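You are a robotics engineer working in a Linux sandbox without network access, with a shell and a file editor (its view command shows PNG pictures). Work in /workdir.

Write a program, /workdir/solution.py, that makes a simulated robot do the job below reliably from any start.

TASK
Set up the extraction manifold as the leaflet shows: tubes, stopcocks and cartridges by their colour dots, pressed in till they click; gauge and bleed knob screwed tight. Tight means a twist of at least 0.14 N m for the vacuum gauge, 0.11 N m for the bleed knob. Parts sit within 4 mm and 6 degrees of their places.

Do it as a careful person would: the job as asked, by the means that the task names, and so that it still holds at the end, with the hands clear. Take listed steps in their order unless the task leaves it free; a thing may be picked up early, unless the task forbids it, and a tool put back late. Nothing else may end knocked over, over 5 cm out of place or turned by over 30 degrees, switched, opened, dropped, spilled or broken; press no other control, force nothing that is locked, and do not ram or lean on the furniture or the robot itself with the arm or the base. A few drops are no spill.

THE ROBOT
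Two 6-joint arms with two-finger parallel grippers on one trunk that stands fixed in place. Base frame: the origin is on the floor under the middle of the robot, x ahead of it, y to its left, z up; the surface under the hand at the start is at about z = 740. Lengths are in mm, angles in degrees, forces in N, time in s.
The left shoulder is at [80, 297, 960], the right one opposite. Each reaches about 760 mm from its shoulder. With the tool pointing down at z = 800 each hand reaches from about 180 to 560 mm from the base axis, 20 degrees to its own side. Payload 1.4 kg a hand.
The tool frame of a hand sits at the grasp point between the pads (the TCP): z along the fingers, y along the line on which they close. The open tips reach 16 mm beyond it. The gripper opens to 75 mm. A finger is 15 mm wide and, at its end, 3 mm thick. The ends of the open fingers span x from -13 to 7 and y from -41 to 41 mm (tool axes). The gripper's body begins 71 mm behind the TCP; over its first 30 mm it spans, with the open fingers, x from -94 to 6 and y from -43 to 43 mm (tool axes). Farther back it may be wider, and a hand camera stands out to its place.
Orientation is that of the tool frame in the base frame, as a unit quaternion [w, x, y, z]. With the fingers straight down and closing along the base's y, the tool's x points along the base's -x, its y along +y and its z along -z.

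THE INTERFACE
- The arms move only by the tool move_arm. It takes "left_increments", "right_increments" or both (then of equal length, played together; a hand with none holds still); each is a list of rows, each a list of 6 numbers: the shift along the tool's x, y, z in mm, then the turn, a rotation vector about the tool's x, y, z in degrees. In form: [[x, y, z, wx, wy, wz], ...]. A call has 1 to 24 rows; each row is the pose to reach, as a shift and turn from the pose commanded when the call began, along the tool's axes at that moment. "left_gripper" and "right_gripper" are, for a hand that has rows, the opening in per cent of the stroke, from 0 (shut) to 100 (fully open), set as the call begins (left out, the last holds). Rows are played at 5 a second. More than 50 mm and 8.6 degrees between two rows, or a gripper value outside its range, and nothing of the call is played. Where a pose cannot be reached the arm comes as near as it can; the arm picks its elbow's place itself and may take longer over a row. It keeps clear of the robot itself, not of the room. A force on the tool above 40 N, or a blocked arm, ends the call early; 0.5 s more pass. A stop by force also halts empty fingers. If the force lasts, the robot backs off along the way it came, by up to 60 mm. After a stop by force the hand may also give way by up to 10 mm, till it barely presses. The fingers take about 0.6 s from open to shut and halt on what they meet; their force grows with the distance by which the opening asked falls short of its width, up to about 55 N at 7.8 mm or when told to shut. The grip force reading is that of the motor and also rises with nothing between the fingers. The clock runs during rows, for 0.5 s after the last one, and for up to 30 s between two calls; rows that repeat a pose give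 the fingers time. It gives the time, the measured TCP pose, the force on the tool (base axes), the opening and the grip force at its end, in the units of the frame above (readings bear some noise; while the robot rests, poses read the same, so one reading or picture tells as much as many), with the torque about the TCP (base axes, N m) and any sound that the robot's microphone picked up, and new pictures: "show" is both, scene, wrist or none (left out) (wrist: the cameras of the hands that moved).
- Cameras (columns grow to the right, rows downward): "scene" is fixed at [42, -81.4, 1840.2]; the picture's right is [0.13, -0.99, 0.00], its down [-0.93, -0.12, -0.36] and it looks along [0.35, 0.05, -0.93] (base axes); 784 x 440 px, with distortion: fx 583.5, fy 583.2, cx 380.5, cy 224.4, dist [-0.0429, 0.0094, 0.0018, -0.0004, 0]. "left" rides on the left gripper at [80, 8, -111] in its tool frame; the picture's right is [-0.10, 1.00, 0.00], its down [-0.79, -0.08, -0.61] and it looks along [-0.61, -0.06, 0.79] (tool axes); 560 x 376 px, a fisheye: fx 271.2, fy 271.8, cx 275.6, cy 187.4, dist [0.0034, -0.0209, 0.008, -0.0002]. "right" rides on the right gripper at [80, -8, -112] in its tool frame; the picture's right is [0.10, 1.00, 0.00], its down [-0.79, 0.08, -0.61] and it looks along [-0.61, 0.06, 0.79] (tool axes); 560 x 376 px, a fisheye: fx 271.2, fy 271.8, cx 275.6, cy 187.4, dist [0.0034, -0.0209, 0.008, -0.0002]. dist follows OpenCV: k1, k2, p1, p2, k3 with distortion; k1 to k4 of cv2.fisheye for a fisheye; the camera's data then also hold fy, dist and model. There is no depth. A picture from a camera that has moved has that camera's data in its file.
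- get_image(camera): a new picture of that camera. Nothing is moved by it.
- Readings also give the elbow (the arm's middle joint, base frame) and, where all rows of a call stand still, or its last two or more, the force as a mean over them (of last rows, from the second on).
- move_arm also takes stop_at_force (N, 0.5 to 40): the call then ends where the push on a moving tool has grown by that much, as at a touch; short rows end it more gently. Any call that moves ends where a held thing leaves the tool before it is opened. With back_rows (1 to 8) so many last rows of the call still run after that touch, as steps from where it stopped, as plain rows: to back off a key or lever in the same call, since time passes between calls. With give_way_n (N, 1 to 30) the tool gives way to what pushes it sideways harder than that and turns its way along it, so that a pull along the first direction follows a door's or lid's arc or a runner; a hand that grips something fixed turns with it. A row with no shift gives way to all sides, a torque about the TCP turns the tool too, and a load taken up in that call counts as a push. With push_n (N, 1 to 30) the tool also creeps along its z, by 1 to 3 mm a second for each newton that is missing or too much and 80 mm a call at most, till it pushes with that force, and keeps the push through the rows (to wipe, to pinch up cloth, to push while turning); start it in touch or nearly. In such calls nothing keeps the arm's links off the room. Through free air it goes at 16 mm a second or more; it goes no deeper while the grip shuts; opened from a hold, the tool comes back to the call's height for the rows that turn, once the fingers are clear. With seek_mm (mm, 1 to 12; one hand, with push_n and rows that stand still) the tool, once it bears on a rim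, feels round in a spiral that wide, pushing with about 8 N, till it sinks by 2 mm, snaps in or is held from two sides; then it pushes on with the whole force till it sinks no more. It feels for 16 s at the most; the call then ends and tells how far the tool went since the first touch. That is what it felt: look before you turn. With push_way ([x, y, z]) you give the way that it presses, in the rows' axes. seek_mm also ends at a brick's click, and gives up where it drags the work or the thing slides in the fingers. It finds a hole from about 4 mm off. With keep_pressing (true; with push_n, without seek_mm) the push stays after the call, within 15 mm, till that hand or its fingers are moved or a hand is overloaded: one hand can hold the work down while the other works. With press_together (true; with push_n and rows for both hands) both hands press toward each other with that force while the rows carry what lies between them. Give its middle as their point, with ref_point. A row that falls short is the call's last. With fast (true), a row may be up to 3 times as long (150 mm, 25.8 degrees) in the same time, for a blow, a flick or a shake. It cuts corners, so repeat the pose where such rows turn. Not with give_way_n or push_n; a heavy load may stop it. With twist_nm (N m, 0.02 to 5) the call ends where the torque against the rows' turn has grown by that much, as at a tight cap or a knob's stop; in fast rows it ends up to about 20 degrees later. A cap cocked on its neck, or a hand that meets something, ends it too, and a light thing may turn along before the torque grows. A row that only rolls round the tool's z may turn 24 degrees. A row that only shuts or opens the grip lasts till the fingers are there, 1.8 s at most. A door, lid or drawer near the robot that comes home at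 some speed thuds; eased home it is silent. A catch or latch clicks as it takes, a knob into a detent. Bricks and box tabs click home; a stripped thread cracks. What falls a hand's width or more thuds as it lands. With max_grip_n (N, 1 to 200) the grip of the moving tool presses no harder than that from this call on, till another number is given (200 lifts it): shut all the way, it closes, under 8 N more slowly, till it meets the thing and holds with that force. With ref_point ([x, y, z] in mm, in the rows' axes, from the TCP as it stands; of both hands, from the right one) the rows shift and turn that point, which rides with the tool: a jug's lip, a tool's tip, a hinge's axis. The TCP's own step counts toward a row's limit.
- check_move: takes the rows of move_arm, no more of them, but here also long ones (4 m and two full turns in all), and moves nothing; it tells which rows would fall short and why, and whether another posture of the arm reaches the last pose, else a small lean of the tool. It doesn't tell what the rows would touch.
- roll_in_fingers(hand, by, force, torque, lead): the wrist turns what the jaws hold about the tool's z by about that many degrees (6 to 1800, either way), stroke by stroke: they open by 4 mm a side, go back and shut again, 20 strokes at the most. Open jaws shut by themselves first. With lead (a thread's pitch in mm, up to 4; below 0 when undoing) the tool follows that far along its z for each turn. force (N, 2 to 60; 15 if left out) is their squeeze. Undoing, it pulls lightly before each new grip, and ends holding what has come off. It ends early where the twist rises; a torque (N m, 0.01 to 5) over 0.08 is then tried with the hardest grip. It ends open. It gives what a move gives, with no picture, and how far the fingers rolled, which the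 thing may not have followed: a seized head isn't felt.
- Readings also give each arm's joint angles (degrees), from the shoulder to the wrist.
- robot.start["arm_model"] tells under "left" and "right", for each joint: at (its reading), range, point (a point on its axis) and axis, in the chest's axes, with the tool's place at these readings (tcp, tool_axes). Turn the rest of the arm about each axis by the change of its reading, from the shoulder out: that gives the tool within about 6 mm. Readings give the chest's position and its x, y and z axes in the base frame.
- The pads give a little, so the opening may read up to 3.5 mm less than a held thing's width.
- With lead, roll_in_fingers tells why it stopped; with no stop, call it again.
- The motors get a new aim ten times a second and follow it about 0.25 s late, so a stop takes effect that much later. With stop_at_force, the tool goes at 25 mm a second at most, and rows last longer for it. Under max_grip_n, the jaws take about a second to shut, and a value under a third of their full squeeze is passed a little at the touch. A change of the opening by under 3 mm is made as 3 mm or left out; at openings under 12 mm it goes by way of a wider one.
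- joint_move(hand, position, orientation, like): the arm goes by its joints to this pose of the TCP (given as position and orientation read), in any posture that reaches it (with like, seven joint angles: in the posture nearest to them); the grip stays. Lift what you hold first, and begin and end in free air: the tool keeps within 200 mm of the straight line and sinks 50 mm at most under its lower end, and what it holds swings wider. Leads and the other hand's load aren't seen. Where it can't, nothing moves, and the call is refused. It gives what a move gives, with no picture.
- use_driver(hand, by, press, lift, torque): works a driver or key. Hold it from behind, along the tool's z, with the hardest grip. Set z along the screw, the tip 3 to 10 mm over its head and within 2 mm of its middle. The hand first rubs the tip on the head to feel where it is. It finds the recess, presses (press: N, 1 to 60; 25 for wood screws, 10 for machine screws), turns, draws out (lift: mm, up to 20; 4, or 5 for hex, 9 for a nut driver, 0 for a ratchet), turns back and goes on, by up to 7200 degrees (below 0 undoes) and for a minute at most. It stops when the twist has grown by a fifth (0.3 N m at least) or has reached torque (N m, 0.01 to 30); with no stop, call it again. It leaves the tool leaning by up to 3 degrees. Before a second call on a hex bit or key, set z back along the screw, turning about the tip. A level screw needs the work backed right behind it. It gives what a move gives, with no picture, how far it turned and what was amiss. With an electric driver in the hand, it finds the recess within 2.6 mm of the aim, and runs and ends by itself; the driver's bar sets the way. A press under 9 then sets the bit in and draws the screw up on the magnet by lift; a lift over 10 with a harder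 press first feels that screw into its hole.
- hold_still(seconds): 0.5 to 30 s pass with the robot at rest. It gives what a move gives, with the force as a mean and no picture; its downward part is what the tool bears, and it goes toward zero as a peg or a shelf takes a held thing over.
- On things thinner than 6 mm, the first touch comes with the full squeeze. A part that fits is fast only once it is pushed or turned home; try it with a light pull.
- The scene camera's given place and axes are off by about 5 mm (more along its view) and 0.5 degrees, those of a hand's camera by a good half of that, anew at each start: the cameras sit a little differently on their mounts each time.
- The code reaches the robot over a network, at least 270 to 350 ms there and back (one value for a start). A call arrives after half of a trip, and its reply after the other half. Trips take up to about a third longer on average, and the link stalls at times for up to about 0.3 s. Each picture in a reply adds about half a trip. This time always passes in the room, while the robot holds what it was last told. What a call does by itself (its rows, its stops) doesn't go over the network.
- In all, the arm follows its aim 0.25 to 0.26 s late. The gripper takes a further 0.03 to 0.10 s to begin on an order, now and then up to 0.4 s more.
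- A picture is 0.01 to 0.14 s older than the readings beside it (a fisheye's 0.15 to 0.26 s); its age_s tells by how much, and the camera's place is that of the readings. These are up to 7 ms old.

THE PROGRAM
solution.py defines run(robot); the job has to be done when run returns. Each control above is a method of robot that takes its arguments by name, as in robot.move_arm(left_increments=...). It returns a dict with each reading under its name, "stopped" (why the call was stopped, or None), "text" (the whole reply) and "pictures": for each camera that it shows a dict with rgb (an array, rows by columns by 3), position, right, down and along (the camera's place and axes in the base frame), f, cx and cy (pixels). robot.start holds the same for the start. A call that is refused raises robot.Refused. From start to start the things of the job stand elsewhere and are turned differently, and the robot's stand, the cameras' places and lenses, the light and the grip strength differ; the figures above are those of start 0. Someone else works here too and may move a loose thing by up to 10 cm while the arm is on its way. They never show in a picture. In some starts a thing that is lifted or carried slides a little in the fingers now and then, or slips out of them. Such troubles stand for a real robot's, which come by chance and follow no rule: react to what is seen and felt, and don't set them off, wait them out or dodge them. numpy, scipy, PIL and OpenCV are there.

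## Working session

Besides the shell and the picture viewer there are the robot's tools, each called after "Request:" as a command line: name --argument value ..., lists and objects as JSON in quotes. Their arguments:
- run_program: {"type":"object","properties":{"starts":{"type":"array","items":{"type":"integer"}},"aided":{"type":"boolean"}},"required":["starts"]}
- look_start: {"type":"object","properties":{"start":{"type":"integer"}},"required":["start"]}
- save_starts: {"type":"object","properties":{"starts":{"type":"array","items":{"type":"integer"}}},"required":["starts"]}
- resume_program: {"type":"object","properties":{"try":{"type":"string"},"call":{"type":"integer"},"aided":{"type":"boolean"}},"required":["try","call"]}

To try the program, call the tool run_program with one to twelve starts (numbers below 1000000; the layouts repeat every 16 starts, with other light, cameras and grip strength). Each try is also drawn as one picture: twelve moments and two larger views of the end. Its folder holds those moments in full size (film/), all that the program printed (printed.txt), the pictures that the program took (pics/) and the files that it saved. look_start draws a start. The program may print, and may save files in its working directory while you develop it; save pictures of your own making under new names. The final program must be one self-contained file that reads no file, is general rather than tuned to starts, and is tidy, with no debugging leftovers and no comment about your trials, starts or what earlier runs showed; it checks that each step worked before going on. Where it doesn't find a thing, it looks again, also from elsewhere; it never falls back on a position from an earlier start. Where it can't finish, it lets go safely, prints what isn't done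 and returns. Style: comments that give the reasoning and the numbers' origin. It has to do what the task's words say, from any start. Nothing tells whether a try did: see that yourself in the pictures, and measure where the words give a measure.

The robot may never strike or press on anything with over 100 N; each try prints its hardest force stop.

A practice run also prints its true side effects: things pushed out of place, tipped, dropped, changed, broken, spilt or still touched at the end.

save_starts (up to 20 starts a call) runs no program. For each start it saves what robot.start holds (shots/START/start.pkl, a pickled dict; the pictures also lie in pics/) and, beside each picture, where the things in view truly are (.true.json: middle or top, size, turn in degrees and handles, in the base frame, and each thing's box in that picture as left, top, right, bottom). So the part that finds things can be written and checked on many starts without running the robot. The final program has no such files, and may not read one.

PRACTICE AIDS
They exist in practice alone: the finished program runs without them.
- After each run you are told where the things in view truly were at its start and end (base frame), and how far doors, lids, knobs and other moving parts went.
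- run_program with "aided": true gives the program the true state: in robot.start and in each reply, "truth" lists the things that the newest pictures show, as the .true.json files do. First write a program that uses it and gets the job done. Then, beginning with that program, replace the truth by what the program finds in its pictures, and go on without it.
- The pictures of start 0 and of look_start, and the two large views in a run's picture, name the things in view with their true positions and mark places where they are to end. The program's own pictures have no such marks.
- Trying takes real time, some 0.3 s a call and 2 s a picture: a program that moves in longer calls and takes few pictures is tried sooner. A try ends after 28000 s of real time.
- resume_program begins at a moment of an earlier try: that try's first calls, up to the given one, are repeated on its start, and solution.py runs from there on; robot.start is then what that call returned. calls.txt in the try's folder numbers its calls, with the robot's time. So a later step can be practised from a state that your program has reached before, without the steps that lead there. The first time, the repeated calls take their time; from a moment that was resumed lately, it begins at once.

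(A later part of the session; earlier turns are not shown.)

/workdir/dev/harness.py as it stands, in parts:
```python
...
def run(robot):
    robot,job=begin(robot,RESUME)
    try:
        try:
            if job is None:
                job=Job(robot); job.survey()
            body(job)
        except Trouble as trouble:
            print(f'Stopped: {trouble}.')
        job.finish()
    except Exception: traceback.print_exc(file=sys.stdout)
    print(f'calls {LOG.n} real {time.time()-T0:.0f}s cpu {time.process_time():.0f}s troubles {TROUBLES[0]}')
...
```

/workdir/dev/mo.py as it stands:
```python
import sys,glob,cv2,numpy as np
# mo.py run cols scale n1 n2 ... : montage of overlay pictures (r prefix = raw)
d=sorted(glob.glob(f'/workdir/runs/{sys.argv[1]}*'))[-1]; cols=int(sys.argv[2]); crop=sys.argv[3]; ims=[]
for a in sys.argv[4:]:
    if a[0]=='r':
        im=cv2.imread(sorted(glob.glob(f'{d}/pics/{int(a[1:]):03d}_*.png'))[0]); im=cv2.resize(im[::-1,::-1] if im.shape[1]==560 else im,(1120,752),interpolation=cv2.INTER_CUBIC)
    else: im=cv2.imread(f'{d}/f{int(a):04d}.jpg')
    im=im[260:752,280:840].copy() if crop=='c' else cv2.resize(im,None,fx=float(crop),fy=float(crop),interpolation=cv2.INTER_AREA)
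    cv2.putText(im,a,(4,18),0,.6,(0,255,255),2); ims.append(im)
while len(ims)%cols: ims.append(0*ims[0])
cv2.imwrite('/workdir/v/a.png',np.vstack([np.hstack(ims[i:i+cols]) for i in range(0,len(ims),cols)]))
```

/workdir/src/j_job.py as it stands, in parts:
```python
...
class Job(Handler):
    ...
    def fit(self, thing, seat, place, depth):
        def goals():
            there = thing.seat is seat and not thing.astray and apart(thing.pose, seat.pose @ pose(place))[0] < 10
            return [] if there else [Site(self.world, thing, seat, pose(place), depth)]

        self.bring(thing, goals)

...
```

Request:
run_program --starts '[2,3,5,6,8,11,12,15]'

```text
start 2: the program ran to its end; ended at 528 s after 185 calls; force stops 0; side effects: none; picture: runs/023_start2/film.png
truly, at the start (base frame, mm): manifold rack middle [392.0, -434.0, 794.0], turned -84.0 degrees; manifold lid middle [640.0, -442.0, 761.0], turned 157.0 degrees; red collection tube middle [532.0, 219.0, 794.0], turned -70.0 degrees; yellow collection tube middle [561.0, 140.0, 794.0], turned -70.0 degrees; green collection tube middle [504.0, 298.0, 794.0], turned -70.0 degrees; blue collection tube middle [547.0, 180.0, 794.0], turned -70.0 degrees; purple collection tube middle [518.0, 259.0, 794.0], turned -70.0 degrees; red stopcock middle [453.0, 146.0, 779.0], turned -70.0 degrees; red extraction cartridge middle [473.0, 242.0, 781.0], turned -70.0 degrees; yellow stopcock middle [411.0, 264.0, 779.0], turned -70.0 degrees; yellow extraction cartridge middle [502.0, 163.0, 781.0], turned -70.0 degrees; green stopcock middle [468.0, 106.0, 779.0], turned -70.0 degrees; green extraction cartridge middle [487.0, 203.0, 781.0], turned -70.0 degrees; blue stopcock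 middle [425.0, 225.0, 779.0], turned -70.0 degrees; blue extraction cartridge middle [516.0, 124.0, 781.0], turned -70.0 degrees; purple stopcock middle [439.0, 185.0, 779.0], turned -70.0 degrees
truly, at the end (base frame, mm): manifold rack middle [392.0, -434.0, 794.0], turned -84.0 degrees; manifold lid middle [640.0, -442.0, 761.0], turned 157.0 degrees; red collection tube middle [532.0, 219.0, 794.0], turned -70.0 degrees; yellow collection tube middle [561.0, 140.0, 794.0], turned -70.0 degrees; green collection tube middle [504.0, 298.0, 794.0], turned -70.0 degrees; blue collection tube middle [547.0, 180.0, 794.0], turned -70.0 degrees; purple collection tube middle [518.0, 259.0, 794.0], turned -70.0 degrees; red stopcock middle [453.0, 146.0, 779.0], turned -70.0 degrees; red extraction cartridge middle [473.0, 242.0, 781.0], turned -70.0 degrees; yellow stopcock middle [411.0, 264.0, 779.0], turned -70.0 degrees; yellow extraction cartridge middle [502.0, 163.0, 781.0], turned -70.0 degrees; green stopcock middle [468.0, 106.0, 779.0], turned -70.0 degrees; green extraction cartridge middle [487.0, 203.0, 781.0], turned -70.0 degrees; blue stopcock middle [425.0, 225.0, 779.0], turned -70.0 degrees; blue extraction cartridge middle [516.0, 124.0, 781.0], turned -70.0 degrees; purple stopcock middle [439.0, 185.0, 779.0], turned -70.0 degrees
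Traceback (most recent call last):
  File "solution.py", line 2292, in run
    body(job)
    ~~~~^^^^^
  File "solution.py", line 2298, in body
    def body(job): job.assemble()
                   ~~~~~~~~~~~~^^
  File "solution.py", line 2144, in assemble
    self.attempt(self.fit_valve, [world.gauge, world.knob])
    ~~~~~~~~~~~~^^^^^^^^^^^^^^^^^^^^^^^^^^^^^^^^^^^^^^^^^^^
  File "solution.py", line 2135, in attempt
    step(thing)
    ~~~~^^^^^^^
  File "solution.py", line 2274, in g
    checkpoint(self,f'{name} {thing.name}'); return f(self,thing,*a,**k)
                                                    ~^^^^^^^^^^^^^^^^^^^
  File "solution.py", line 2027, in fit_valve
    self.fit(thing, tank, place, depth)
    ~~~~~~~~^^^^^^^^^^^^^^^^^^^^^^^^^^^
  File "solution.py", line 2022, in fit
    self.bring(thing, goals)
    ~~~~~~~~~~^^^^^^^^^^^^^^
  File "solution.py", line 1984, in bring
    self.seize(arm, start, number)
    ~~~~~~~~~~^^^^^^^^^^^^^^^^^^^^
  File "solution.py", line 2229, in g
    say('>>',name,fmt(self,*a,**k)); return f(self,*a,**k)
                                            ~^^^^^^^^^^^^^
  File "solution.py", line 1829, in seize
    self.approach(arm, site, frame_, opening)
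    ~~~~~~~~~~~~~^^^^^^^^^^^^^^^^^^^^^^^^^^^^
  File "solution.py", line 1812, in approach
    self.confirm(arm, thing)
    ~~~~~~~~~~~~^^^^^^^^^^^^
  File "solution.py", line 1704, in confirm
    raise Trouble(f'the {loose.name} was not seen where it had been')
          ~~~~~~~^^^^^^^^^^^^^^^^^^^^^^^^^^^^^^^^^^^^^^^^^^^^^^^^^^^^
  File "solution.py", line 2224, in ti
    if TROUBLES[0]>MAXT: raise Enough()
                         ^^^^^^^^^^^^^^
<run_path>.Enough
calls 186 real 903s cpu 35s troubles 8

start 3: the program ran to its end; ended at 1893 s after 818 calls; force stops 0; side effects: none; picture: runs/023_start3/film.png
truly, at the start (base frame, mm): manifold rack middle [409.0, -432.0, 794.0], turned 2.0 degrees; manifold lid middle [599.0, -384.0, 761.0], turned -95.0 degrees; red collection tube middle [586.0, 179.0, 794.0], turned -107.0 degrees; yellow collection tube middle [562.0, 99.0, 794.0], turned -107.0 degrees; green collection tube middle [611.0, 259.0, 794.0], turned -107.0 degrees; blue collection tube middle [574.0, 139.0, 794.0], turned -107.0 degrees; purple collection tube middle [599.0, 219.0, 794.0], turned -107.0 degrees; red stopcock middle [479.0, 168.0, 779.0], turned -107.0 degrees; red extraction cartridge middle [553.0, 233.0, 781.0], turned -107.0 degrees; yellow stopcock middle [516.0, 288.0, 779.0], turned -107.0 degrees; yellow extraction cartridge middle [528.0, 153.0, 781.0], turned -107.0 degrees; green stopcock middle [467.0, 128.0, 779.0], turned -107.0 degrees; green extraction cartridge middle [540.0, 193.0, 781.0], turned -107.0 degrees; blue stopcock middle [504.0, 248.0, 779.0], turned -107.0 degrees; blue extraction cartridge middle [516.0, 113.0, 781.0], turned -107.0 degrees; purple stopcock middle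 [491.0, 208.0, 779.0], turned -107.0 degrees
truly, at the end (base frame, mm): manifold rack middle [530.0, -110.0, 804.0], turned -90.0 degrees; manifold lid middle [522.0, -113.0, 877.0], turned -88.0 degrees; red collection tube middle [530.0, -20.0, 804.0], turned -75.0 degrees; red stopcock middle [479.0, 168.0, 779.0], turned -107.0 degrees; red extraction cartridge middle [553.0, 233.0, 781.0], turned -107.0 degrees; yellow stopcock middle [516.0, 288.0, 779.0], turned -107.0 degrees; yellow extraction cartridge middle [528.0, 153.0, 781.0], turned -107.0 degrees; green stopcock middle [467.0, 128.0, 779.0], turned -107.0 degrees; green extraction cartridge middle [540.0, 193.0, 781.0], turned -107.0 degrees; blue stopcock middle [504.0, 248.0, 779.0], turned -107.0 degrees; blue extraction cartridge middle [516.0, 113.0, 781.0], turned -107.0 degrees; purple stopcock middle [491.0, 208.0, 779.0], turned -107.0 degrees; purple extraction cartridge middle [565.0, 273.0, 781.0], turned 97.0 degrees; blanking stopper middle [457.0, 87.0, 775.0], turned -107.0 degrees; vacuum gauge middle [435.0, -79.0, 786.0], turned -36.0 degrees; bleed knob middle [435.0, -143.0, 780.0], turned -132.0 degrees
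Traceback (most recent call last):
  File "solution.py", line 2292, in run
    body(job)
    ~~~~^^^^^
  File "solution.py", line 2298, in body
    def body(job): job.assemble()
                   ~~~~~~~~~~~~^^
  File "solution.py", line 2148, in assemble
    if self.attempt(lambda lid: self.fit_into_tank(lid, LID_HEIGHT), [world.lid]):
       ~~~~~~~~~~~~^^^^^^^^^^^^^^^^^^^^^^^^^^^^^^^^^^^^^^^^^^^^^^^^^^^^^^^^^^^^^^
  File "solution.py", line 2135, in attempt
    step(thing)
    ~~~~^^^^^^^
  File "solution.py", line 2148, in <lambda>
    if self.attempt(lambda lid: self.fit_into_tank(lid, LID_HEIGHT), [world.lid]):
                                ~~~~~~~~~~~~~~~~~~^^^^^^^^^^^^^^^^^
  File "solution.py", line 2274, in g
    checkpoint(self,f'{name} {thing.name}'); return f(self,thing,*a,**k)
                                                    ~^^^^^^^^^^^^^^^^^^^
  File "solution.py", line 2087, in fit_into_tank
    self.fit(thing, tank, (0, 0, height), TANK_RIM - height)
    ~~~~~~~~^^^^^^^^^^^^^^^^^^^^^^^^^^^^^^^^^^^^^^^^^^^^^^^^
  File "solution.py", line 2022, in fit
    self.bring(thing, goals)
    ~~~~~~~~~~^^^^^^^^^^^^^^
  File "solution.py", line 1975, in bring
    self.recover(thing, sites)
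    ~~~~~~~~~~~~^^^^^^^^^^^^^^
  File "solution.py", line 1968, in recover
    self.relocate(thing, sites)
    ~~~~~~~~~~~~~^^^^^^^^^^^^^^
  File "solution.py", line 2229, in g
    say('>>',name,fmt(self,*a,**k)); return f(self,*a,**k)
                                            ~^^^^^^^^^^^^^
  File "solution.py", line 1726, in relocate
    self.search(thing, views)
    ~~~~~~~~~~~^^^^^^^^^^^^^^
  File "solution.py", line 1691, in search
    raise Trouble(f'the {thing.name} is not to be seen')
          ~~~~~~~^^^^^^^^^^^^^^^^^^^^^^^^^^^^^^^^^^^^^^^
  File "solution.py", line 2224, in ti
    if TROUBLES[0]>MAXT: raise Enough()
                         ^^^^^^^^^^^^^^
<run_path>.Enough
calls 819 real 2870s cpu 108s troubles 8

start 5: the program ran to its end; ended at 1693 s after 597 calls; force stops 0; side effects: none; picture: runs/023_start5/film.png
truly, at the start (base frame, mm): manifold rack middle [279.0, -475.0, 794.0], turned -33.0 degrees; manifold lid middle [500.0, -504.0, 761.0], turned -112.0 degrees; red collection tube middle [539.0, 254.0, 794.0], turned -70.0 degrees; yellow collection tube middle [568.0, 175.0, 794.0], turned -70.0 degrees; green collection tube middle [511.0, 333.0, 794.0], turned -70.0 degrees; blue collection tube middle [554.0, 215.0, 794.0], turned -70.0 degrees; purple collection tube middle [525.0, 294.0, 794.0], turned -70.0 degrees; red stopcock middle [460.0, 181.0, 779.0], turned -70.0 degrees; red extraction cartridge middle [480.0, 277.0, 781.0], turned -70.0 degrees; yellow stopcock middle [417.0, 299.0, 779.0], turned -70.0 degrees; yellow extraction cartridge middle [509.0, 198.0, 781.0], turned -70.0 degrees; green stopcock middle [475.0, 141.0, 779.0], turned -70.0 degrees; green extraction cartridge middle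 [494.0, 238.0, 781.0], turned -70.0 degrees; blue stopcock middle [432.0, 260.0, 779.0], turned -70.0 degrees; blue extraction cartridge middle [523.0, 5.0, 749.0], turned 172.0 degrees; purple stopcock middle [446.0, 220.0, 779.0], turned -70.0 degrees
truly, at the end (base frame, mm): manifold rack middle [279.0, -475.0, 794.0], turned -33.0 degrees; manifold lid middle [500.0, -504.0, 761.0], turned -112.0 degrees; red collection tube middle [539.0, 254.0, 794.0], turned -70.0 degrees; yellow collection tube middle [568.0, 175.0, 794.0], turned -70.0 degrees; green collection tube middle [511.0, 333.0, 794.0], turned -70.0 degrees; blue collection tube middle [554.0, 215.0, 794.0], turned -70.0 degrees; purple collection tube middle [525.0, 294.0, 794.0], turned -70.0 degrees; red stopcock middle [460.0, 181.0, 779.0], turned -70.0 degrees; red extraction cartridge middle [480.0, 277.0, 781.0], turned -70.0 degrees; yellow stopcock middle [417.0, 299.0, 779.0], turned -70.0 degrees; yellow extraction cartridge middle [509.0, 198.0, 781.0], turned -70.0 degrees; green stopcock middle [475.0, 141.0, 779.0], turned -70.0 degrees; green extraction cartridge middle [494.0, 238.0, 781.0], turned -70.0 degrees; blue stopcock middle [432.0, 260.0, 779.0], turned -70.0 degrees; blue extraction cartridge middle [523.0, 5.0, 749.0], turned 172.0 degrees; purple stopcock middle [446.0, 220.0, 779.0], turned -70.0 degrees
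Traceback (most recent call last):
  File "solution.py", line 2292, in run
    body(job)
    ~~~~^^^^^
  File "solution.py", line 2298, in body
    def body(job): job.assemble()
                   ~~~~~~~~~~~~^^
  File "solution.py", line 2144, in assemble
    self.attempt(self.fit_valve, [world.gauge, world.knob])
    ~~~~~~~~~~~~^^^^^^^^^^^^^^^^^^^^^^^^^^^^^^^^^^^^^^^^^^^
  File "solution.py", line 2135, in attempt
    step(thing)
    ~~~~^^^^^^^
  File "solution.py", line 2274, in g
    checkpoint(self,f'{name} {thing.name}'); return f(self,thing,*a,**k)
                                                    ~^^^^^^^^^^^^^^^^^^^
  File "solution.py", line 2027, in fit_valve
    self.fit(thing, tank, place, depth)
    ~~~~~~~~^^^^^^^^^^^^^^^^^^^^^^^^^^^
  File "solution.py", line 2022, in fit
    self.bring(thing, goals)
    ~~~~~~~~~~^^^^^^^^^^^^^^
  File "solution.py", line 1975, in bring
    self.recover(thing, sites)
    ~~~~~~~~~~~~^^^^^^^^^^^^^^
  File "solution.py", line 1968, in recover
    self.relocate(thing, sites)
    ~~~~~~~~~~~~~^^^^^^^^^^^^^^
  File "solution.py", line 2229, in g
    say('>>',name,fmt(self,*a,**k)); return f(self,*a,**k)
                                            ~^^^^^^^^^^^^^
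  File "solution.py", line 1726, in relocate
    self.search(thing, views)
    ~~~~~~~~~~~^^^^^^^^^^^^^^
  File "solution.py", line 1690, in search
    if not any(holds(sighting) for sighting in sorted(doubtful, key=lambda s: -s.merit)[:8]):
           ~~~^^^^^^^^^^^^^^^^^^^^^^^^^^^^^^^^^^^^^^^^^^^^^^^^^^^^^^^^^^^^^^^^^^^^^^^^^^^^^^
  File "solution.py", line 1690, in <genexpr>
    if not any(holds(sighting) for sighting in sorted(doubtful, key=lambda s: -s.merit)[:8]):
               ~~~~~^^^^^^^^^^
  File "solution.py", line 1683, in holds
    return self.inspect(thing, middle, 50 if thing.kind in RESTS else 170)
           ~~~~~~~~~~~~^^^^^^^^^^^^^^^^^^^^^^^^^^^^^^^^^^^^^^^^^^^^^^^^^^^
  File "solution.py", line 1665, in inspect
    view = self.look_at(np.array([*point[:2], BENCH + (20 if thing.kind in RESTS else 80)]), skip)
  File "solution.py", line 1656, in look_at
    raise Trouble('no hand can look there')
          ~~~~~~~^^^^^^^^^^^^^^^^^^^^^^^^^^
  File "solution.py", line 2224, in ti
    if TROUBLES[0]>MAXT: raise Enough()
                         ^^^^^^^^^^^^^^
<run_path>.Enough
calls 598 real 2218s cpu 206s troubles 8

start 6: the program ran to its end; ended at 164 s after 58 calls; force stops 0; side effects: none; picture: runs/023_start6/film.png
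truly, at the start (base frame, mm): manifold rack middle [433.0, -443.0, 794.0], turned -96.0 degrees; manifold lid middle [640.0, -530.0, 761.0], turned -144.0 degrees; red collection tube middle [506.0, 160.0, 794.0], turned -77.0 degrees; yellow collection tube middle [525.0, 78.0, 794.0], turned -77.0 degrees; green collection tube middle [487.0, 242.0, 794.0], turned -77.0 degrees; blue collection tube middle [516.0, 119.0, 794.0], turned -77.0 degrees; purple collection tube middle [497.0, 201.0, 794.0], turned -77.0 degrees; red stopcock middle [419.0, 97.0, 779.0], turned -77.0 degrees; red extraction cartridge middle [450.0, 190.0, 781.0], turned -77.0 degrees; yellow stopcock middle [391.0, 220.0, 779.0], turned -77.0 degrees; yellow extraction cartridge middle [469.0, 108.0, 781.0], turned -77.0 degrees; green stopcock middle [428.0, 56.0, 779.0], turned -77.0 degrees; green extraction cartridge middle [459.0, 149.0, 781.0], turned -77.0 degrees; blue stopcock middle [400.0, 179.0, 779.0], turned -77.0 degrees; blue extraction cartridge middle [478.0, 67.0, 781.0], turned -77.0 degrees; purple stopcock middle [409.0, 138.0, 779.0], turned -77.0 degrees
truly, at the end (base frame, mm): manifold rack middle [433.0, -443.0, 794.0], turned -96.0 degrees; manifold lid middle [640.0, -530.0, 761.0], turned -144.0 degrees; red collection tube middle [506.0, 160.0, 794.0], turned -77.0 degrees; yellow collection tube middle [525.0, 78.0, 794.0], turned -77.0 degrees; green collection tube middle [487.0, 242.0, 794.0], turned -77.0 degrees; blue collection tube middle [516.0, 119.0, 794.0], turned -77.0 degrees; purple collection tube middle [497.0, 201.0, 794.0], turned -77.0 degrees; red stopcock middle [419.0, 97.0, 779.0], turned -77.0 degrees; red extraction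 cartridge middle [450.0, 190.0, 781.0], turned -77.0 degrees; yellow stopcock middle [391.0, 220.0, 779.0], turned -77.0 degrees; yellow extraction cartridge middle [469.0, 108.0, 781.0], turned -77.0 degrees; green stopcock middle [428.0, 56.0, 779.0], turned -77.0 degrees; green extraction cartridge middle [459.0, 149.0, 781.0], turned -77.0 degrees; blue stopcock middle [400.0, 179.0, 779.0], turned -77.0 degrees; blue extraction cartridge middle [478.0, 67.0, 781.0], turned -77.0 degrees; purple stopcock middle [409.0, 138.0, 779.0], turned -77.0 degrees
Stopped: no hand can look there.
Not done: the rack (an earlier step failed).
Not done: the lid (an earlier step failed).
Not done: the gauge (an earlier step failed).
Not done: the knob (an earlier step failed).
Not done: the plug (an earlier step failed).
Not done: the red tube (an earlier step failed).
Not done: the yellow tube (an earlier step failed).
Not done: the green tube (an earlier step failed).
Not done: the blue tube (an earlier step failed).
Not done: the purple tube (an earlier step failed).
Not done: the red cartridge (an earlier step failed).
Not done: the yellow cartridge (an earlier step failed).
Not done: the green cartridge (an earlier step failed).
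Not done: the blue cartridge (an earlier step failed).
Not done: the purple cartridge (an earlier step failed).
Not done: the red stopcock (an earlier step failed).
Not done: the yellow stopcock (an earlier step failed).
Not done: the green stopcock (an earlier step failed).
Not done: the blue stopcock (an earlier step failed).
Not done: the purple stopcock (an earlier step failed).
calls 59 real 321s cpu 41s troubles 1

start 8: the program ran to its end; ended at 1750 s after 771 calls; force stops 0; side effects: none; picture: runs/023_start8/film.png
truly, at the start (base frame, mm): manifold rack middle [543.0, -366.0, 794.0], turned 174.0 degrees; manifold lid middle [561.0, -587.0, 761.0], turned 163.0 degrees; red collection tube middle [562.0, 151.0, 794.0], turned -90.0 degrees; yellow collection tube middle [562.0, 67.0, 794.0], turned -90.0 degrees; green collection tube middle [563.0, 235.0, 794.0], turned -90.0 degrees; blue collection tube middle [562.0, 109.0, 794.0], turned -90.0 degrees; purple collection tube middle [563.0, 193.0, 794.0], turned -90.0 degrees; red stopcock middle [463.0, 110.0, 779.0], turned -90.0 degrees; red extraction cartridge middle [515.0, 194.0, 781.0], turned -90.0 degrees; yellow stopcock middle [464.0, 236.0, 779.0], turned -90.0 degrees; yellow extraction cartridge middle [514.0, 110.0, 781.0], turned -90.0 degrees; green stopcock middle [462.0, 68.0, 779.0], turned -90.0 degrees; green extraction cartridge middle [514.0, 152.0, 781.0], turned -90.0 degrees; blue stopcock middle [463.0, 194.0, 779.0], turned -90.0 degrees; blue extraction cartridge middle [514.0, 68.0, 781.0], turned -90.0 degrees; purple stopcock middle [463.0, 152.0, 779.0], turned -90.0 degrees
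truly, at the end (base frame, mm): manifold rack middle [540.0, -174.0, 804.0], turned -94.0 degrees; manifold lid middle [539.0, -176.0, 865.0], turned -94.0 degrees; red stopcock middle [543.0, -86.0, 896.0], turned -95.0 degrees; red extraction cartridge middle [545.0, -86.0, 942.0], turned -116.0 degrees; yellow stopcock middle [540.0, -122.0, 896.0], turned -94.0 degrees; yellow extraction cartridge middle [542.0, -122.0, 943.0], turned -113.0 degrees; green stopcock middle [537.0, -158.0, 896.0], turned -94.0 degrees; green extraction cartridge middle [540.0, -158.0, 943.0], turned -117.0 degrees; blue stopcock middle [534.0, -194.0, 896.0], turned -94.0 degrees; blue extraction cartridge middle [537.0, -194.0, 942.0], turned -152.0 degrees; purple stopcock middle [531.0, -230.0, 896.0], turned -96.0 degrees; purple extraction cartridge middle [535.0, -230.0, 942.0], turned 62.0 degrees; blanking stopper middle [532.0, -266.0, 891.0], turned -123.0 degrees; vacuum gauge middle [448.0, -137.0, 786.0], turned -93.0 degrees; bleed knob middle [443.0, -200.0, 780.0], turned -172.0 degrees; gauge holder middle [330.0, -280.0, 748.0], turned -99.0 degrees
calls 772 real 3112s cpu 80s troubles 7

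start 11: the program ran to its end; ended at 138 s after 52 calls; force stops 0; side effects: none; picture: runs/023_start11/film.png
truly, at the start (base frame, mm): manifold rack middle [574.0, -339.0, 794.0], turned -90.0 degrees; manifold lid middle [704.0, -312.0, 761.0], turned 100.0 degrees; red collection tube middle [547.0, 266.0, 794.0], turned -96.0 degrees; yellow collection tube middle [538.0, 182.0, 794.0], turned -96.0 degrees; green collection tube middle [557.0, 349.0, 794.0], turned -96.0 degrees; blue collection tube middle [543.0, 224.0, 794.0], turned -96.0 degrees; purple collection tube middle [552.0, 307.0, 794.0], turned -96.0 degrees; red stopcock middle [444.0, 235.0, 779.0], turned -96.0 degrees; red extraction cartridge middle [504.0, 313.0, 781.0], turned -96.0 degrees; yellow stopcock middle [458.0, 360.0, 779.0], turned -96.0 degrees; yellow extraction cartridge middle [495.0, 229.0, 781.0], turned -96.0 degrees; green stopcock middle [439.0, 193.0, 779.0], turned -96.0 degrees; green extraction cartridge middle [500.0, 271.0, 781.0], turned -96.0 degrees; blue stopcock middle [453.0, 318.0, 779.0], turned -96.0 degrees; blue extraction cartridge middle [490.0, 187.0, 781.0], turned -96.0 degrees; purple stopcock middle [449.0, 277.0, 779.0], turned -96.0 degrees
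truly, at the end (base frame, mm): manifold rack middle [574.0, -339.0, 794.0], turned -90.0 degrees; manifold lid middle [704.0, -312.0, 761.0], turned 100.0 degrees; red collection tube middle [547.0, 266.0, 794.0], turned -96.0 degrees; yellow collection tube middle [538.0, 182.0, 794.0], turned -96.0 degrees; green collection tube middle [557.0, 349.0, 794.0], turned -96.0 degrees; blue collection tube middle [543.0, 224.0, 794.0], turned -96.0 degrees; purple collection tube middle [552.0, 307.0, 794.0], turned -96.0 degrees; red stopcock middle [444.0, 235.0, 779.0], turned -96.0 degrees; red extraction cartridge middle [504.0, 313.0, 781.0], turned -96.0 degrees; yellow stopcock middle [458.0, 360.0, 779.0], turned -96.0 degrees; yellow extraction cartridge middle [495.0, 229.0, 781.0], turned -96.0 degrees; green stopcock middle [439.0, 193.0, 779.0], turned -96.0 degrees; green extraction cartridge middle [500.0, 271.0, 781.0], turned -96.0 degrees; blue stopcock middle [453.0, 318.0, 779.0], turned -96.0 degrees; blue extraction cartridge middle [490.0, 187.0, 781.0], turned -96.0 degrees; purple stopcock middle [449.0, 277.0, 779.0], turned -96.0 degrees
Stopped: the rack is not to be seen.
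Not done: the rack (an earlier step failed).
Not done: the lid (an earlier step failed).
Not done: the gauge (an earlier step failed).
Not done: the knob (an earlier step failed).
Not done: the plug (an earlier step failed).
Not done: the tube (an earlier step failed).
Not done: the tube (an earlier step failed).
Not done: the tube (an earlier step failed).
Not done: the tube (an earlier step failed).
Not done: the tube (an earlier step failed).
Not done: the cartridge (an earlier step failed).
Not done: the cartridge (an earlier step failed).
Not done: the cartridge (an earlier step failed).
Not done: the cartridge (an earlier step failed).
Not done: the cartridge (an earlier step failed).
Not done: the stopcock (an earlier step failed).
Not done: the stopcock (an earlier step failed).
Not done: the stopcock (an earlier step failed).
Not done: the stopcock (an earlier step failed).
Not done: the stopcock (an earlier step failed).
calls 53 real 299s cpu 41s troubles 1

start 12: the program ran to its end; ended at 604 s after 220 calls; force stops 0; side effects: none; picture: runs/023_start12/film.png
truly, at the start (base frame, mm): manifold rack middle [441.0, -376.0, 794.0], turned -81.0 degrees; manifold lid middle [606.0, -191.0, 761.0], turned 98.0 degrees; red collection tube middle [522.0, 210.0, 794.0], turned -64.0 degrees; yellow collection tube middle [559.0, 135.0, 794.0], turned -64.0 degrees; green collection tube middle [484.0, 285.0, 794.0], turned -64.0 degrees; blue collection tube middle [540.0, 172.0, 794.0], turned -64.0 degrees; purple collection tube middle [503.0, 248.0, 794.0], turned -64.0 degrees; red extraction cartridge middle [460.0, 226.0, 781.0], turned -64.0 degrees; yellow stopcock middle [395.0, 241.0, 779.0], turned -64.0 degrees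; yellow extraction cartridge middle [497.0, 151.0, 781.0], turned -64.0 degrees; green stopcock middle [470.0, 91.0, 779.0], turned -64.0 degrees; green extraction cartridge middle [479.0, 189.0, 781.0], turned -64.0 degrees; blue stopcock middle [414.0, 203.0, 779.0], turned -64.0 degrees; blue extraction cartridge middle [516.0, 113.0, 781.0], turned -64.0 degrees; purple stopcock middle [433.0, 166.0, 779.0], turned -64.0 degrees; purple extraction cartridge middle [507.0, 399.0, 749.0], turned -6.0 degrees
truly, at the end (base frame, mm): manifold rack middle [441.0, -376.0, 794.0], turned -81.0 degrees; manifold lid middle [606.0, -191.0, 761.0], turned 98.0 degrees; red collection tube middle [522.0, 210.0, 794.0], turned -64.0 degrees; yellow collection tube middle [559.0, 135.0, 794.0], turned -64.0 degrees; green collection tube middle [484.0, 285.0, 794.0], turned -64.0 degrees; blue collection tube middle [540.0, 172.0, 794.0], turned -64.0 degrees; purple collection tube middle [503.0, 248.0, 794.0], turned -64.0 degrees; red stopcock middle [452.0, 128.0, 779.0], turned -64.0 degrees; red extraction cartridge middle [460.0, 226.0, 781.0], turned -64.0 degrees; yellow extraction cartridge middle [497.0, 151.0, 781.0], turned -64.0 degrees; green stopcock middle [470.0, 91.0, 779.0], turned -64.0 degrees; green extraction cartridge middle [479.0, 189.0, 781.0], turned -64.0 degrees; blue stopcock middle [414.0, 203.0, 779.0], turned -64.0 degrees; blue extraction cartridge middle [516.0, 113.0, 781.0], turned -64.0 degrees; purple stopcock middle [433.0, 166.0, 779.0], turned -64.0 degrees; purple extraction cartridge middle [507.0, 399.0, 749.0], turned -6.0 degrees
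Traceback (most recent call last):
  File "solution.py", line 2292, in run
    body(job)
    ~~~~^^^^^
  File "solution.py", line 2298, in body
    def body(job): job.assemble()
                   ~~~~~~~~~~~~^^
  File "solution.py", line 2144, in assemble
    self.attempt(self.fit_valve, [world.gauge, world.knob])
    ~~~~~~~~~~~~^^^^^^^^^^^^^^^^^^^^^^^^^^^^^^^^^^^^^^^^^^^
  File "solution.py", line 2135, in attempt
    step(thing)
    ~~~~^^^^^^^
  File "solution.py", line 2274, in g
    checkpoint(self,f'{name} {thing.name}'); return f(self,thing,*a,**k)
                                                    ~^^^^^^^^^^^^^^^^^^^
  File "solution.py", line 2027, in fit_valve
    self.fit(thing, tank, place, depth)
    ~~~~~~~~^^^^^^^^^^^^^^^^^^^^^^^^^^^
  File "solution.py", line 2022, in fit
    self.bring(thing, goals)
    ~~~~~~~~~~^^^^^^^^^^^^^^
  File "solution.py", line 1984, in bring
    self.seize(arm, start, number)
    ~~~~~~~~~~^^^^^^^^^^^^^^^^^^^^
  File "solution.py", line 2229, in g
    say('>>',name,fmt(self,*a,**k)); return f(self,*a,**k)
                                            ~^^^^^^^^^^^^^
  File "solution.py", line 1829, in seize
    self.approach(arm, site, frame_, opening)
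    ~~~~~~~~~~~~~^^^^^^^^^^^^^^^^^^^^^^^^^^^^
  File "solution.py", line 1812, in approach
    self.confirm(arm, thing)
    ~~~~~~~~~~~~^^^^^^^^^^^^
  File "solution.py", line 1704, in confirm
    raise Trouble(f'the {loose.name} was not seen where it had been')
          ~~~~~~~^^^^^^^^^^^^^^^^^^^^^^^^^^^^^^^^^^^^^^^^^^^^^^^^^^^^
  File "solution.py", line 2224, in ti
    if TROUBLES[0]>MAXT: raise Enough()
                         ^^^^^^^^^^^^^^
<run_path>.Enough
calls 221 real 1012s cpu 65s troubles 8

start 15: the program ran to its end; ended at 1981 s after 914 calls; force stops 0; side effects: none; picture: runs/023_start15/film.png
truly, at the start (base frame, mm): manifold rack middle [344.0, -433.0, 794.0], turned 95.0 degrees; manifold lid middle [517.0, -518.0, 761.0], turned 87.0 degrees; red collection tube middle [335.0, 123.0, 794.0], turned -122.0 degrees; yellow collection tube middle [290.0, 52.0, 794.0], turned -122.0 degrees; green collection tube middle [379.0, 194.0, 794.0], turned -122.0 degrees; blue collection tube middle [312.0, 88.0, 794.0], turned -122.0 degrees; purple collection tube middle [357.0, 159.0, 794.0], turned -122.0 degrees; red stopcock middle [228.0, 141.0, 779.0], turned -122.0 degrees; red extraction cartridge middle [316.0, 184.0, 781.0], turned -122.0 degrees; yellow stopcock middle [295.0, 247.0, 779.0], turned -122.0 degrees; yellow extraction cartridge middle [272.0, 113.0, 781.0], turned -122.0 degrees; green stopcock middle [206.0, 105.0, 779.0], turned -122.0 degrees; green extraction cartridge middle [294.0, 149.0, 781.0], turned -122.0 degrees; blue stopcock middle [273.0, 212.0, 779.0], turned -122.0 degrees; blue extraction cartridge middle [249.0, 78.0, 781.0], turned -122.0 degrees; purple stopcock middle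 [251.0, 176.0, 779.0], turned -122.0 degrees
truly, at the end (base frame, mm): manifold rack middle [394.0, -179.0, 804.0], turned -92.0 degrees; manifold lid middle [393.0, -181.0, 865.0], turned -92.0 degrees; red collection tube middle [398.0, -89.0, 804.0], turned -92.0 degrees; red stopcock middle [393.0, -91.0, 896.0], turned -94.0 degrees; red extraction cartridge middle [396.0, -90.0, 942.0], turned -153.0 degrees; yellow stopcock middle [392.0, -127.0, 896.0], turned -92.0 degrees; yellow extraction cartridge middle [395.0, -127.0, 942.0], turned -107.0 degrees; green stopcock middle [390.0, -163.0, 896.0], turned -93.0 degrees; green extraction cartridge middle [394.0, -163.0, 942.0], turned -113.0 degrees; blue stopcock middle [389.0, -199.0, 896.0], turned -91.0 degrees; blue extraction cartridge middle [392.0, -199.0, 943.0], turned -107.0 degrees; purple stopcock middle [388.0, -235.0, 896.0], turned -94.0 degrees; purple extraction cartridge middle [391.0, -235.0, 942.0], turned 24.0 degrees; blanking stopper middle [389.0, -271.0, 891.0], turned -118.0 degrees; vacuum gauge middle [300.0, -144.0, 786.0], turned 7.0 degrees; bleed knob middle [298.0, -208.0, 780.0], turned -6.0 degrees
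calls 915 real 3462s cpu 98s troubles 2
```

```bash
cd /workdir
sed -i 's/    except Exception: traceback.print_exc(file=sys.stdout)/    except Enough: print("cut off by the harness")\n    except Exception: print(traceback.format_exc()[-500:])/' dev/harness.py
cat > dev/ov.sh <<'E'
#!/bin/bash
# ov.sh run [pattern]
grep -E "${2:-TROUBLE|>> (drag|relocate)}" /workdir/runs/${1/_/_start}/trace.txt | sed -e 's/  */ /g' -e 's/\[ /[/g' -e 's/ [0-9]*s\]/]/' | cut -c1-${W:-150}
E
chmod +x dev/ov.sh; ls -l --time-style=full-iso runs/023_*/trace.txt | awk '{print $7,$9}' | cut -c1-8,19-; for r in 8 15; do echo == $r; dev/ov.sh 023_$r; done; echo == 2; dev/ov.sh 023_2 'TROUBLE|>> |found|look|scan' | tail -32
```

```text
23:03:21 runs/023_start11/trace.txt
23:15:53 runs/023_start12/trace.txt
23:56:41 runs/023_start15/trace.txt
23:13:25 runs/023_start2/trace.txt
23:46:53 runs/023_start3/trace.txt
23:35:21 runs/023_start5/trace.txt
23:04:18 runs/023_start6/trace.txt
23:50:15 runs/023_start8/trace.txt
== 8
[144] >> relocate knob
[150] TROUBLE the knob was not seen where it had been
[156] >> relocate knob
[158] TROUBLE the knob was not seen where it had been
[161] >> relocate knob
[167] TROUBLE the knob was not seen where it had been
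[173] >> relocate knob
[175] TROUBLE the knob was not seen where it had been
[253] TROUBLE the rack slipped out
[254] >> relocate rack
[280] >> relocate tray
[286] TROUBLE the tray was not seen where it had been
[354] TROUBLE the left arm falls short
== 15
[61] >> relocate gauge
[141] TROUBLE the gauge was not seen where it had been
[256] TROUBLE the left arm falls short
== 2
[155] >> seize knob@bench[205.2 -393.1 743.3] right lean35 tilt10 h25
[159] look r d [0. -0. -0. 0. 0. 0.] sp [2.1 2.1 1.7] 
[159] >> relocate knob
[164] look r d [-0.2 -0.2 0.2 0. 0. 0. ] sp [1. 1.1 0.8] lid:169/97 rack:105/88 stand:37/100
[164] scan knob 164 24/100@206,-374^1 23/79@210,-393^1 22/75@205,-393^1
[164] found knob in 164 24 1.0 [206.3 -373.7 740. ] [-0. 0. 1.] 0.0
[164] look r d [-0. -0. -0. 0. 0. 0.] sp [1. 1.1 0.7] lid:169/97 rack:105/88 stand:37/100 knob:24/100
[164] TROUBLE the knob was not seen where it had been
[164] >> seize knob@bench[206.3 -373.7 740. ] right lean-10 tilt0 h22
[167] look r d [-1.6 0.8 -0.8 0. 0. 0.3] sp [1.2 1.1 0.8] tank:56/89 stand:62/98 leaflet:34/94
[167] >> relocate knob
[170] look r d [0.6 1. 0.3 -0. 0. -0.3] sp [1. 1.1 0.8] lid:193/97 rack:98/92 stand:42/100
[170] scan knob 170 26/85@208,-394^1 26/100@207,-374^1 22/74@215,-392^1
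[170] found knob in 170 29 0.85 [207.9 -393.4 743.3] [-0. 0.8 0.5] 92.0
[170] look r d [0.1 0.1 -0. -0. -0. -0. ] sp [1. 1.1 0.7] lid:193/97 rack:97/91 stand:42/100 knob:29/85
[170] TROUBLE the knob was not seen where it had been
[170] >> seize knob@bench[207.9 -393.4 743.3] right lean55 tilt10 h22
[174] look r d [0.2 -2. -0.7 0.2 0. 0.3] sp [1.3 1.3 1.4] tank:41/91 stand:18/100
[174] >> relocate knob
[179] look r d [-0.2 0.3 0.2 0. 0. 0. ] sp [1. 1.1 0.7] lid:168/97 rack:107/89 stand:37/100
[179] scan knob 179 24/100@207,-374^1 21/76@210,-393^1 21/73@214,-392^1
[179] found knob in 179 24 1.0 [206.9 -374.1 740. ] [-0. 0. 1.] 0.0
[179] look r d [-0. 0. -0. -0. 0. 0.] sp [1. 1.1 0.7] lid:169/97 rack:105/88 stand:37/100 knob:23/100
[179] TROUBLE the knob was not seen where it had been
[179] >> seize knob@bench[206.9 -374.1 740. ] right lean-10 tilt0 h22
[182] look r d [-1.5 0. -0.9 0.1 0. 0.2] sp [1.2 1. 0.8] tank:52/83 stand:62/100 leaflet:33/92
[182] >> relocate knob
[185] look r d [0.5 0.9 0.2 -0. 0. -0.2] sp [1. 1.1 0.7] lid:193/97 rack:97/88 stand:40/100
[185] scan knob 185 26/100@207,-374^1 25/85@211,-393^1 22/74@215,-392^1
[185] found knob in 185 26 1.0 [207.3 -374. 740. ] [-0. 0. 1.] 0.0
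[185] look r d [0. 0.1 -0.1 -0. 0. -0. ] sp [1. 1.1 0.7] lid:193/97 rack:97/88 stand:40/100 knob:26/100
[185] TROUBLE the knob was not seen where it had been
```

```bash
cd /workdir/dev; ./ov.sh 023_2 'TROUBLE|>> |found|scan' | head -32; python mo.py 023_start2 3 .5 164 167 170 159 174 182
```

```text
[46] found rack in 6 127 0.99 [395.8 -432.1 740. ] [0. 0. 1.] -85.6
[46] found stand in 6 78 1.0 [276.7 -269.5 740. ] [-0. 0. 1.] -98.1
[46] found tank in 8 126 1.0 [477.4 -109.8 740. ] [0. -0. 1.] -97.0
[46] found lid in 12 196 0.99 [647.1 -440.9 739.9] [0. -0. 1.] 156.1
[46] found tray in 20 195 0.84 [498.6 188.1 740. ] [-0. 0. 1.] -69.4
[46] found leaflet in 20 61 0.85 [650.2 -35.1 740. ] [0. 0. 1.] -98.6
[48] scan gauge 4 44/79@533,-276^1 17/56@593,-257^-0 11/51@405,-152^1
[52] scan gauge 52 48/87@534,-274^1
[52] found gauge in 52 53 0.87 [532.9 -275.4 740. ] [-0. -0. 1.] -0.0
[52] scan knob 4 21/100@204,-373^1 16/63@218,-360^1 16/63@223,-378^1
[55] scan knob 55 26/100@204,-373^1 23/82@207,-393^1 22/74@212,-391^1
[55] found knob in 55 26 1.0 [204. -373.1 740. ] [-0. 0. 1.] 0.0
[55] scan purple cartridge 34 52/98@595,377^0 52/98@600,380^0 48/93@590,375^0
[58] scan purple cartridge 58 53/100@596,376^0 43/89@593,375^0
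[58] found purple cartridge in 58 53 1.0 [595.3 376.1 747.3] [-0.3 1. 0. ] 106.4
[58] >> seize gauge@bench[532.9 -276.1 740. ] right lean15 tilt0 h30
[61] >> relocate gauge
[66] scan gauge 66 42/82@534,-274^1 9/46@547,-226^0
[66] found gauge in 66 49 0.82 [533.6 -275.1 740. ] [-0. -0. 1.] -0.0
[66] TROUBLE the gauge was not seen where it had been
[66] >> seize gauge@bench[533.7 -275.2 739.9] right lean15 tilt0 h30
[75] >> put gauge@tank[-32. -93.3 27.5]
[88] >> release off [-0. -0.2 2.9] tilt 0.3
[90] >> screw gauge
[131] >> seize knob@bench[204.8 -372.8 740. ] right lean-5 tilt0 h22
[136] >> relocate knob
[140] scan knob 140 27/86@205,-393^1 26/100@206,-373^1 20/72@201,-392^1
[140] found knob in 140 30 0.86 [204.7 -392.9 743.3] [0.1 0.8 0.5] 84.0
[140] TROUBLE the knob was not seen where it had been
[140] >> seize knob@bench[204.7 -392.9 743.3] right lean30 tilt10 h25
[144] >> relocate knob
[148] scan knob 148 24/100@206,-373^1 23/79@209,-393^1 20/71@202,-392^1
```

View /workdir/v/a.png

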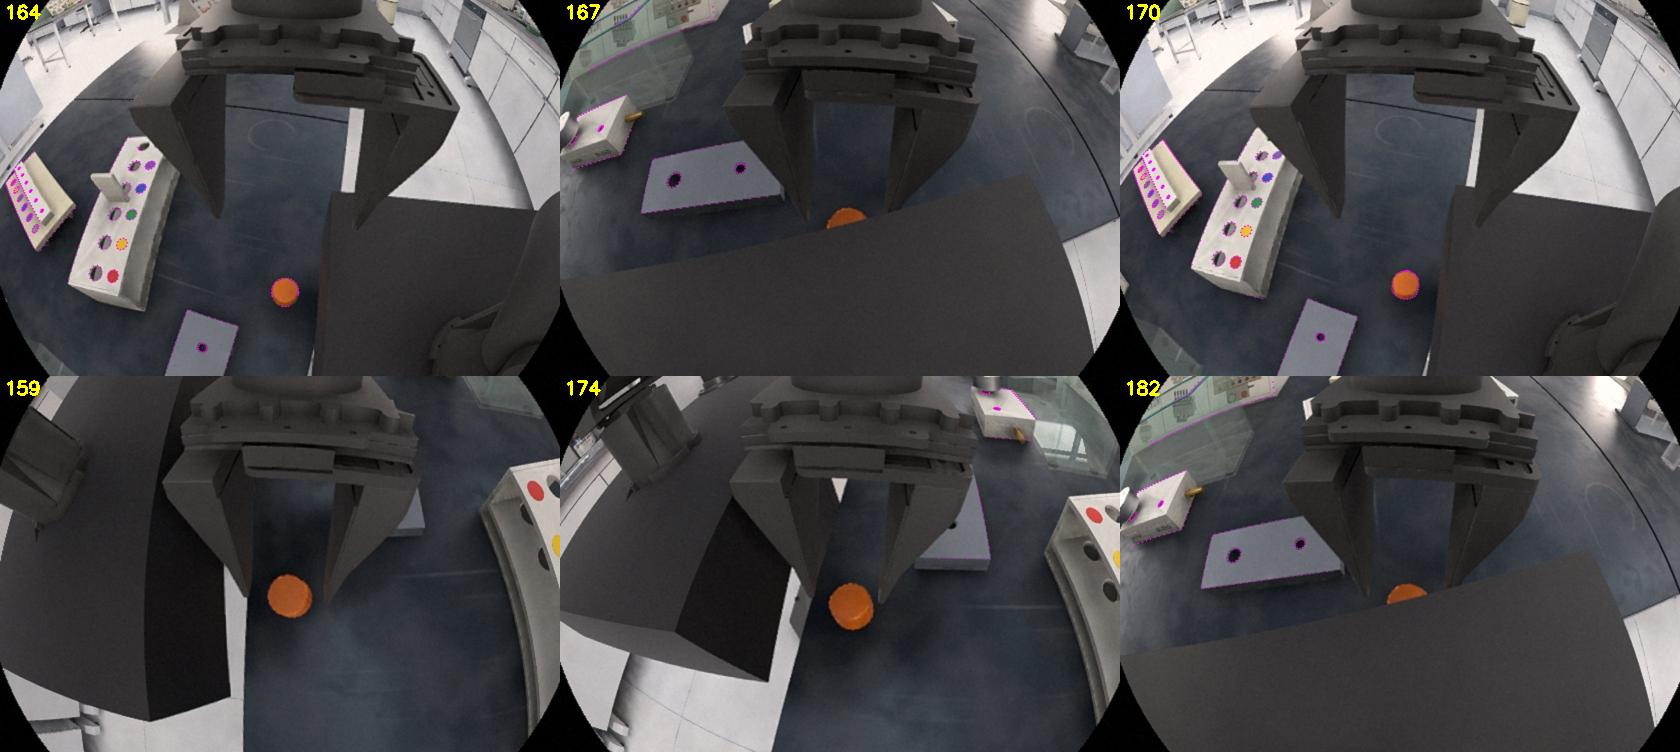

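```bash
cd /workdir/dev; for r in 5 6 11 12; do echo == $r; W=125 ./ov.sh 023_$r 'TROUBLE|>> |found|scan' | awk '!/scan/ || ++c<=9' | tail -n +5| head -24; done
```

```text
== 5
[46] found leaflet in 14 52 1.0 [609.6 -113.9 740. ] [-0. 0. 1.] -96.3
[46] found tray in 28 184 0.91 [497.8 223.4 740. ] [0. -0. 1.] -69.5
[48] scan gauge 4 7/49@486,-430^1 6/67@498,-437^-1
[48] scan gauge 6 11/48@595,-203^1
[48] scan gauge 10 26/79@605,-48^-0 20/65@548,-63^1 19/68@601,-40^-0
[48] scan gauge 12 34/76@548,-64^1 34/76@597,-33^0 31/73@593,-28^0
[52] scan gauge 52 47/85@548,-61^1 10/47@577,-70^-0
[52] found gauge in 52 52 0.85 [547.2 -61.7 740. ] [-0. -0. 1.] -0.0
[52] scan knob 4 33/94@562,-288^0 31/89@558,-280^0 30/87@535,-293^1
[54] scan knob 54 33/100@532,-293^1 13/60@551,-280^1 11/57@552,-304^1
[54] found knob in 54 33 1.0 [532.7 -292.7 740. ] [-0. 0. 1.] 0.0
[54] scan blue cartridge 14 44/89@484,18^0 40/83@481,12^0 12/56@583,-19^0
[58] scan blue cartridge 58 51/98@484,15^0 50/96@483,16^0
[58] found blue cartridge in 58 52 0.98 [481.6 16.1 747.3] [1. -0.1 0. ] -6.4
[58] >> seize gauge@bench[547.5 -62.2 739.9] left lean35 tilt0 h30
[63] >> relocate gauge
[70] found gauge in 70 52 0.85 [547.8 -62.4 740. ] [-0. -0. 1.] -0.0
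[70] TROUBLE the gauge was not seen where it had been
[70] >> seize gauge@bench[547.7 -62.5 739.9] left lean35 tilt0 h30
[81] >> put gauge@tank[-32. -93.3 27.5]
[82] TROUBLE the gauge slipped out
[82] >> relocate gauge
[188] TROUBLE the gauge is not to be seen
[188] >> relocate gauge
== 6
[45] found tray in 19 203 0.92 [460.1 124.3 740. ] [-0. 0. 1.] -77.0
[45] found leaflet in 19 71 0.99 [671.8 -103.8 739.7] [0. 0. 1.] -91.3
[48] scan gauge 3 28/63@251,-368^0 15/62@521,-562^1 10/46@262,-380^-0
[48] scan gauge 5 25/73@251,-367^-0 22/68@252,-368^-0 18/60@553,-604^1
[48] scan gauge 7 15/62@451,-375^-0 10/80@449,-372^-0 6/55@403,-245^-0
[48] scan gauge 11 22/58@664,-205^1 11/52@685,-174^0 9/53@700,-182^0
[48] scan gauge 13 7/57@646,-544^1 6/55@707,-139^-0
[48] scan gauge 15 13/54@681,-251^0 13/59@557,-612^1 5/56@667,-475^-1
[48] scan gauge 17 14/61@691,-175^0 13/50@663,-211^1 10/50@797,-284^-0
[48] scan gauge 19 13/59@696,-178^0 11/58@679,-255^0 9/47@685,-439^1
[48] scan gauge 21 11/48@667,-199^1
[56] TROUBLE no hand can look there
== 11
[48] scan rack 48 106/80@574,-341^1
[50] scan rack 50 109/88@573,-342^1
[50] TROUBLE the rack is not to be seen
== 12
[46] found leaflet in 14 40 0.98 [672.2 -127.9 740. ] [0. 0. 1.] -89.0
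[49] scan lid 49 170/90@598,-198^1
[49] found lid in 49 182 0.9 [597.3 -198.3 739.7] [0. -0. 1.] 98.0
[53] scan gauge 4 50/95@266,-456^1 19/55@298,-471^0 12/54@273,-459^-1
[57] scan gauge 57 47/85@265,-457^1 8/45@292,-500^0
[57] found gauge in 57 52 0.85 [264.9 -456.7 740. ] [0. 0. 1.] -0.0
[57] scan knob 4 34/81@282,-391^-1 24/96@276,-391^1 24/80@293,-382^1
[61] scan knob 61 36/82@282,-391^-1 19/68@297,-391^0 17/69@273,-393^1
[61] found knob in 61 41 0.82 [281.7 -391.5 768. ] [0. 0. -1.] 180.0
[61] scan purple cartridge 26 47/94@541,387^0 42/92@543,389^0
[64] scan purple cartridge 64 49/93@540,387^0
[64] found purple cartridge in 64 51 0.93 [539.9 387.2 747.3] [-1. 0.1 0. ] 173.1
[64] >> seize gauge@bench[264.7 -457.1 740. ] right lean25 tilt0 h30
[72] >> put gauge@tank[-32. -93.3 27.5]
[84] >> release off [0.5 -0.9 1.1] tilt 0.6
[86] >> screw gauge
[120] >> seize knob@bench[281.4 -391.6 768. ] right lean140 tilt0 h18
[125] >> relocate knob
[128] scan knob 128 43/92@311,-484^-1 16/86@312,-493^1 15/78@317,-490^1
[128] found knob in 128 45 0.92 [311.2 -483.8 768. ] [0. 0. -1.] 180.0
[128] TROUBLE the knob was not seen where it had been
[128] >> seize knob@bench[311.1 -483.9 768. ] right lean140 tilt0 h18
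[130] >> relocate knob
[132] scan knob 132 37/82@311,-484^-1 19/70@324,-493^0 16/63@321,-496^0
```

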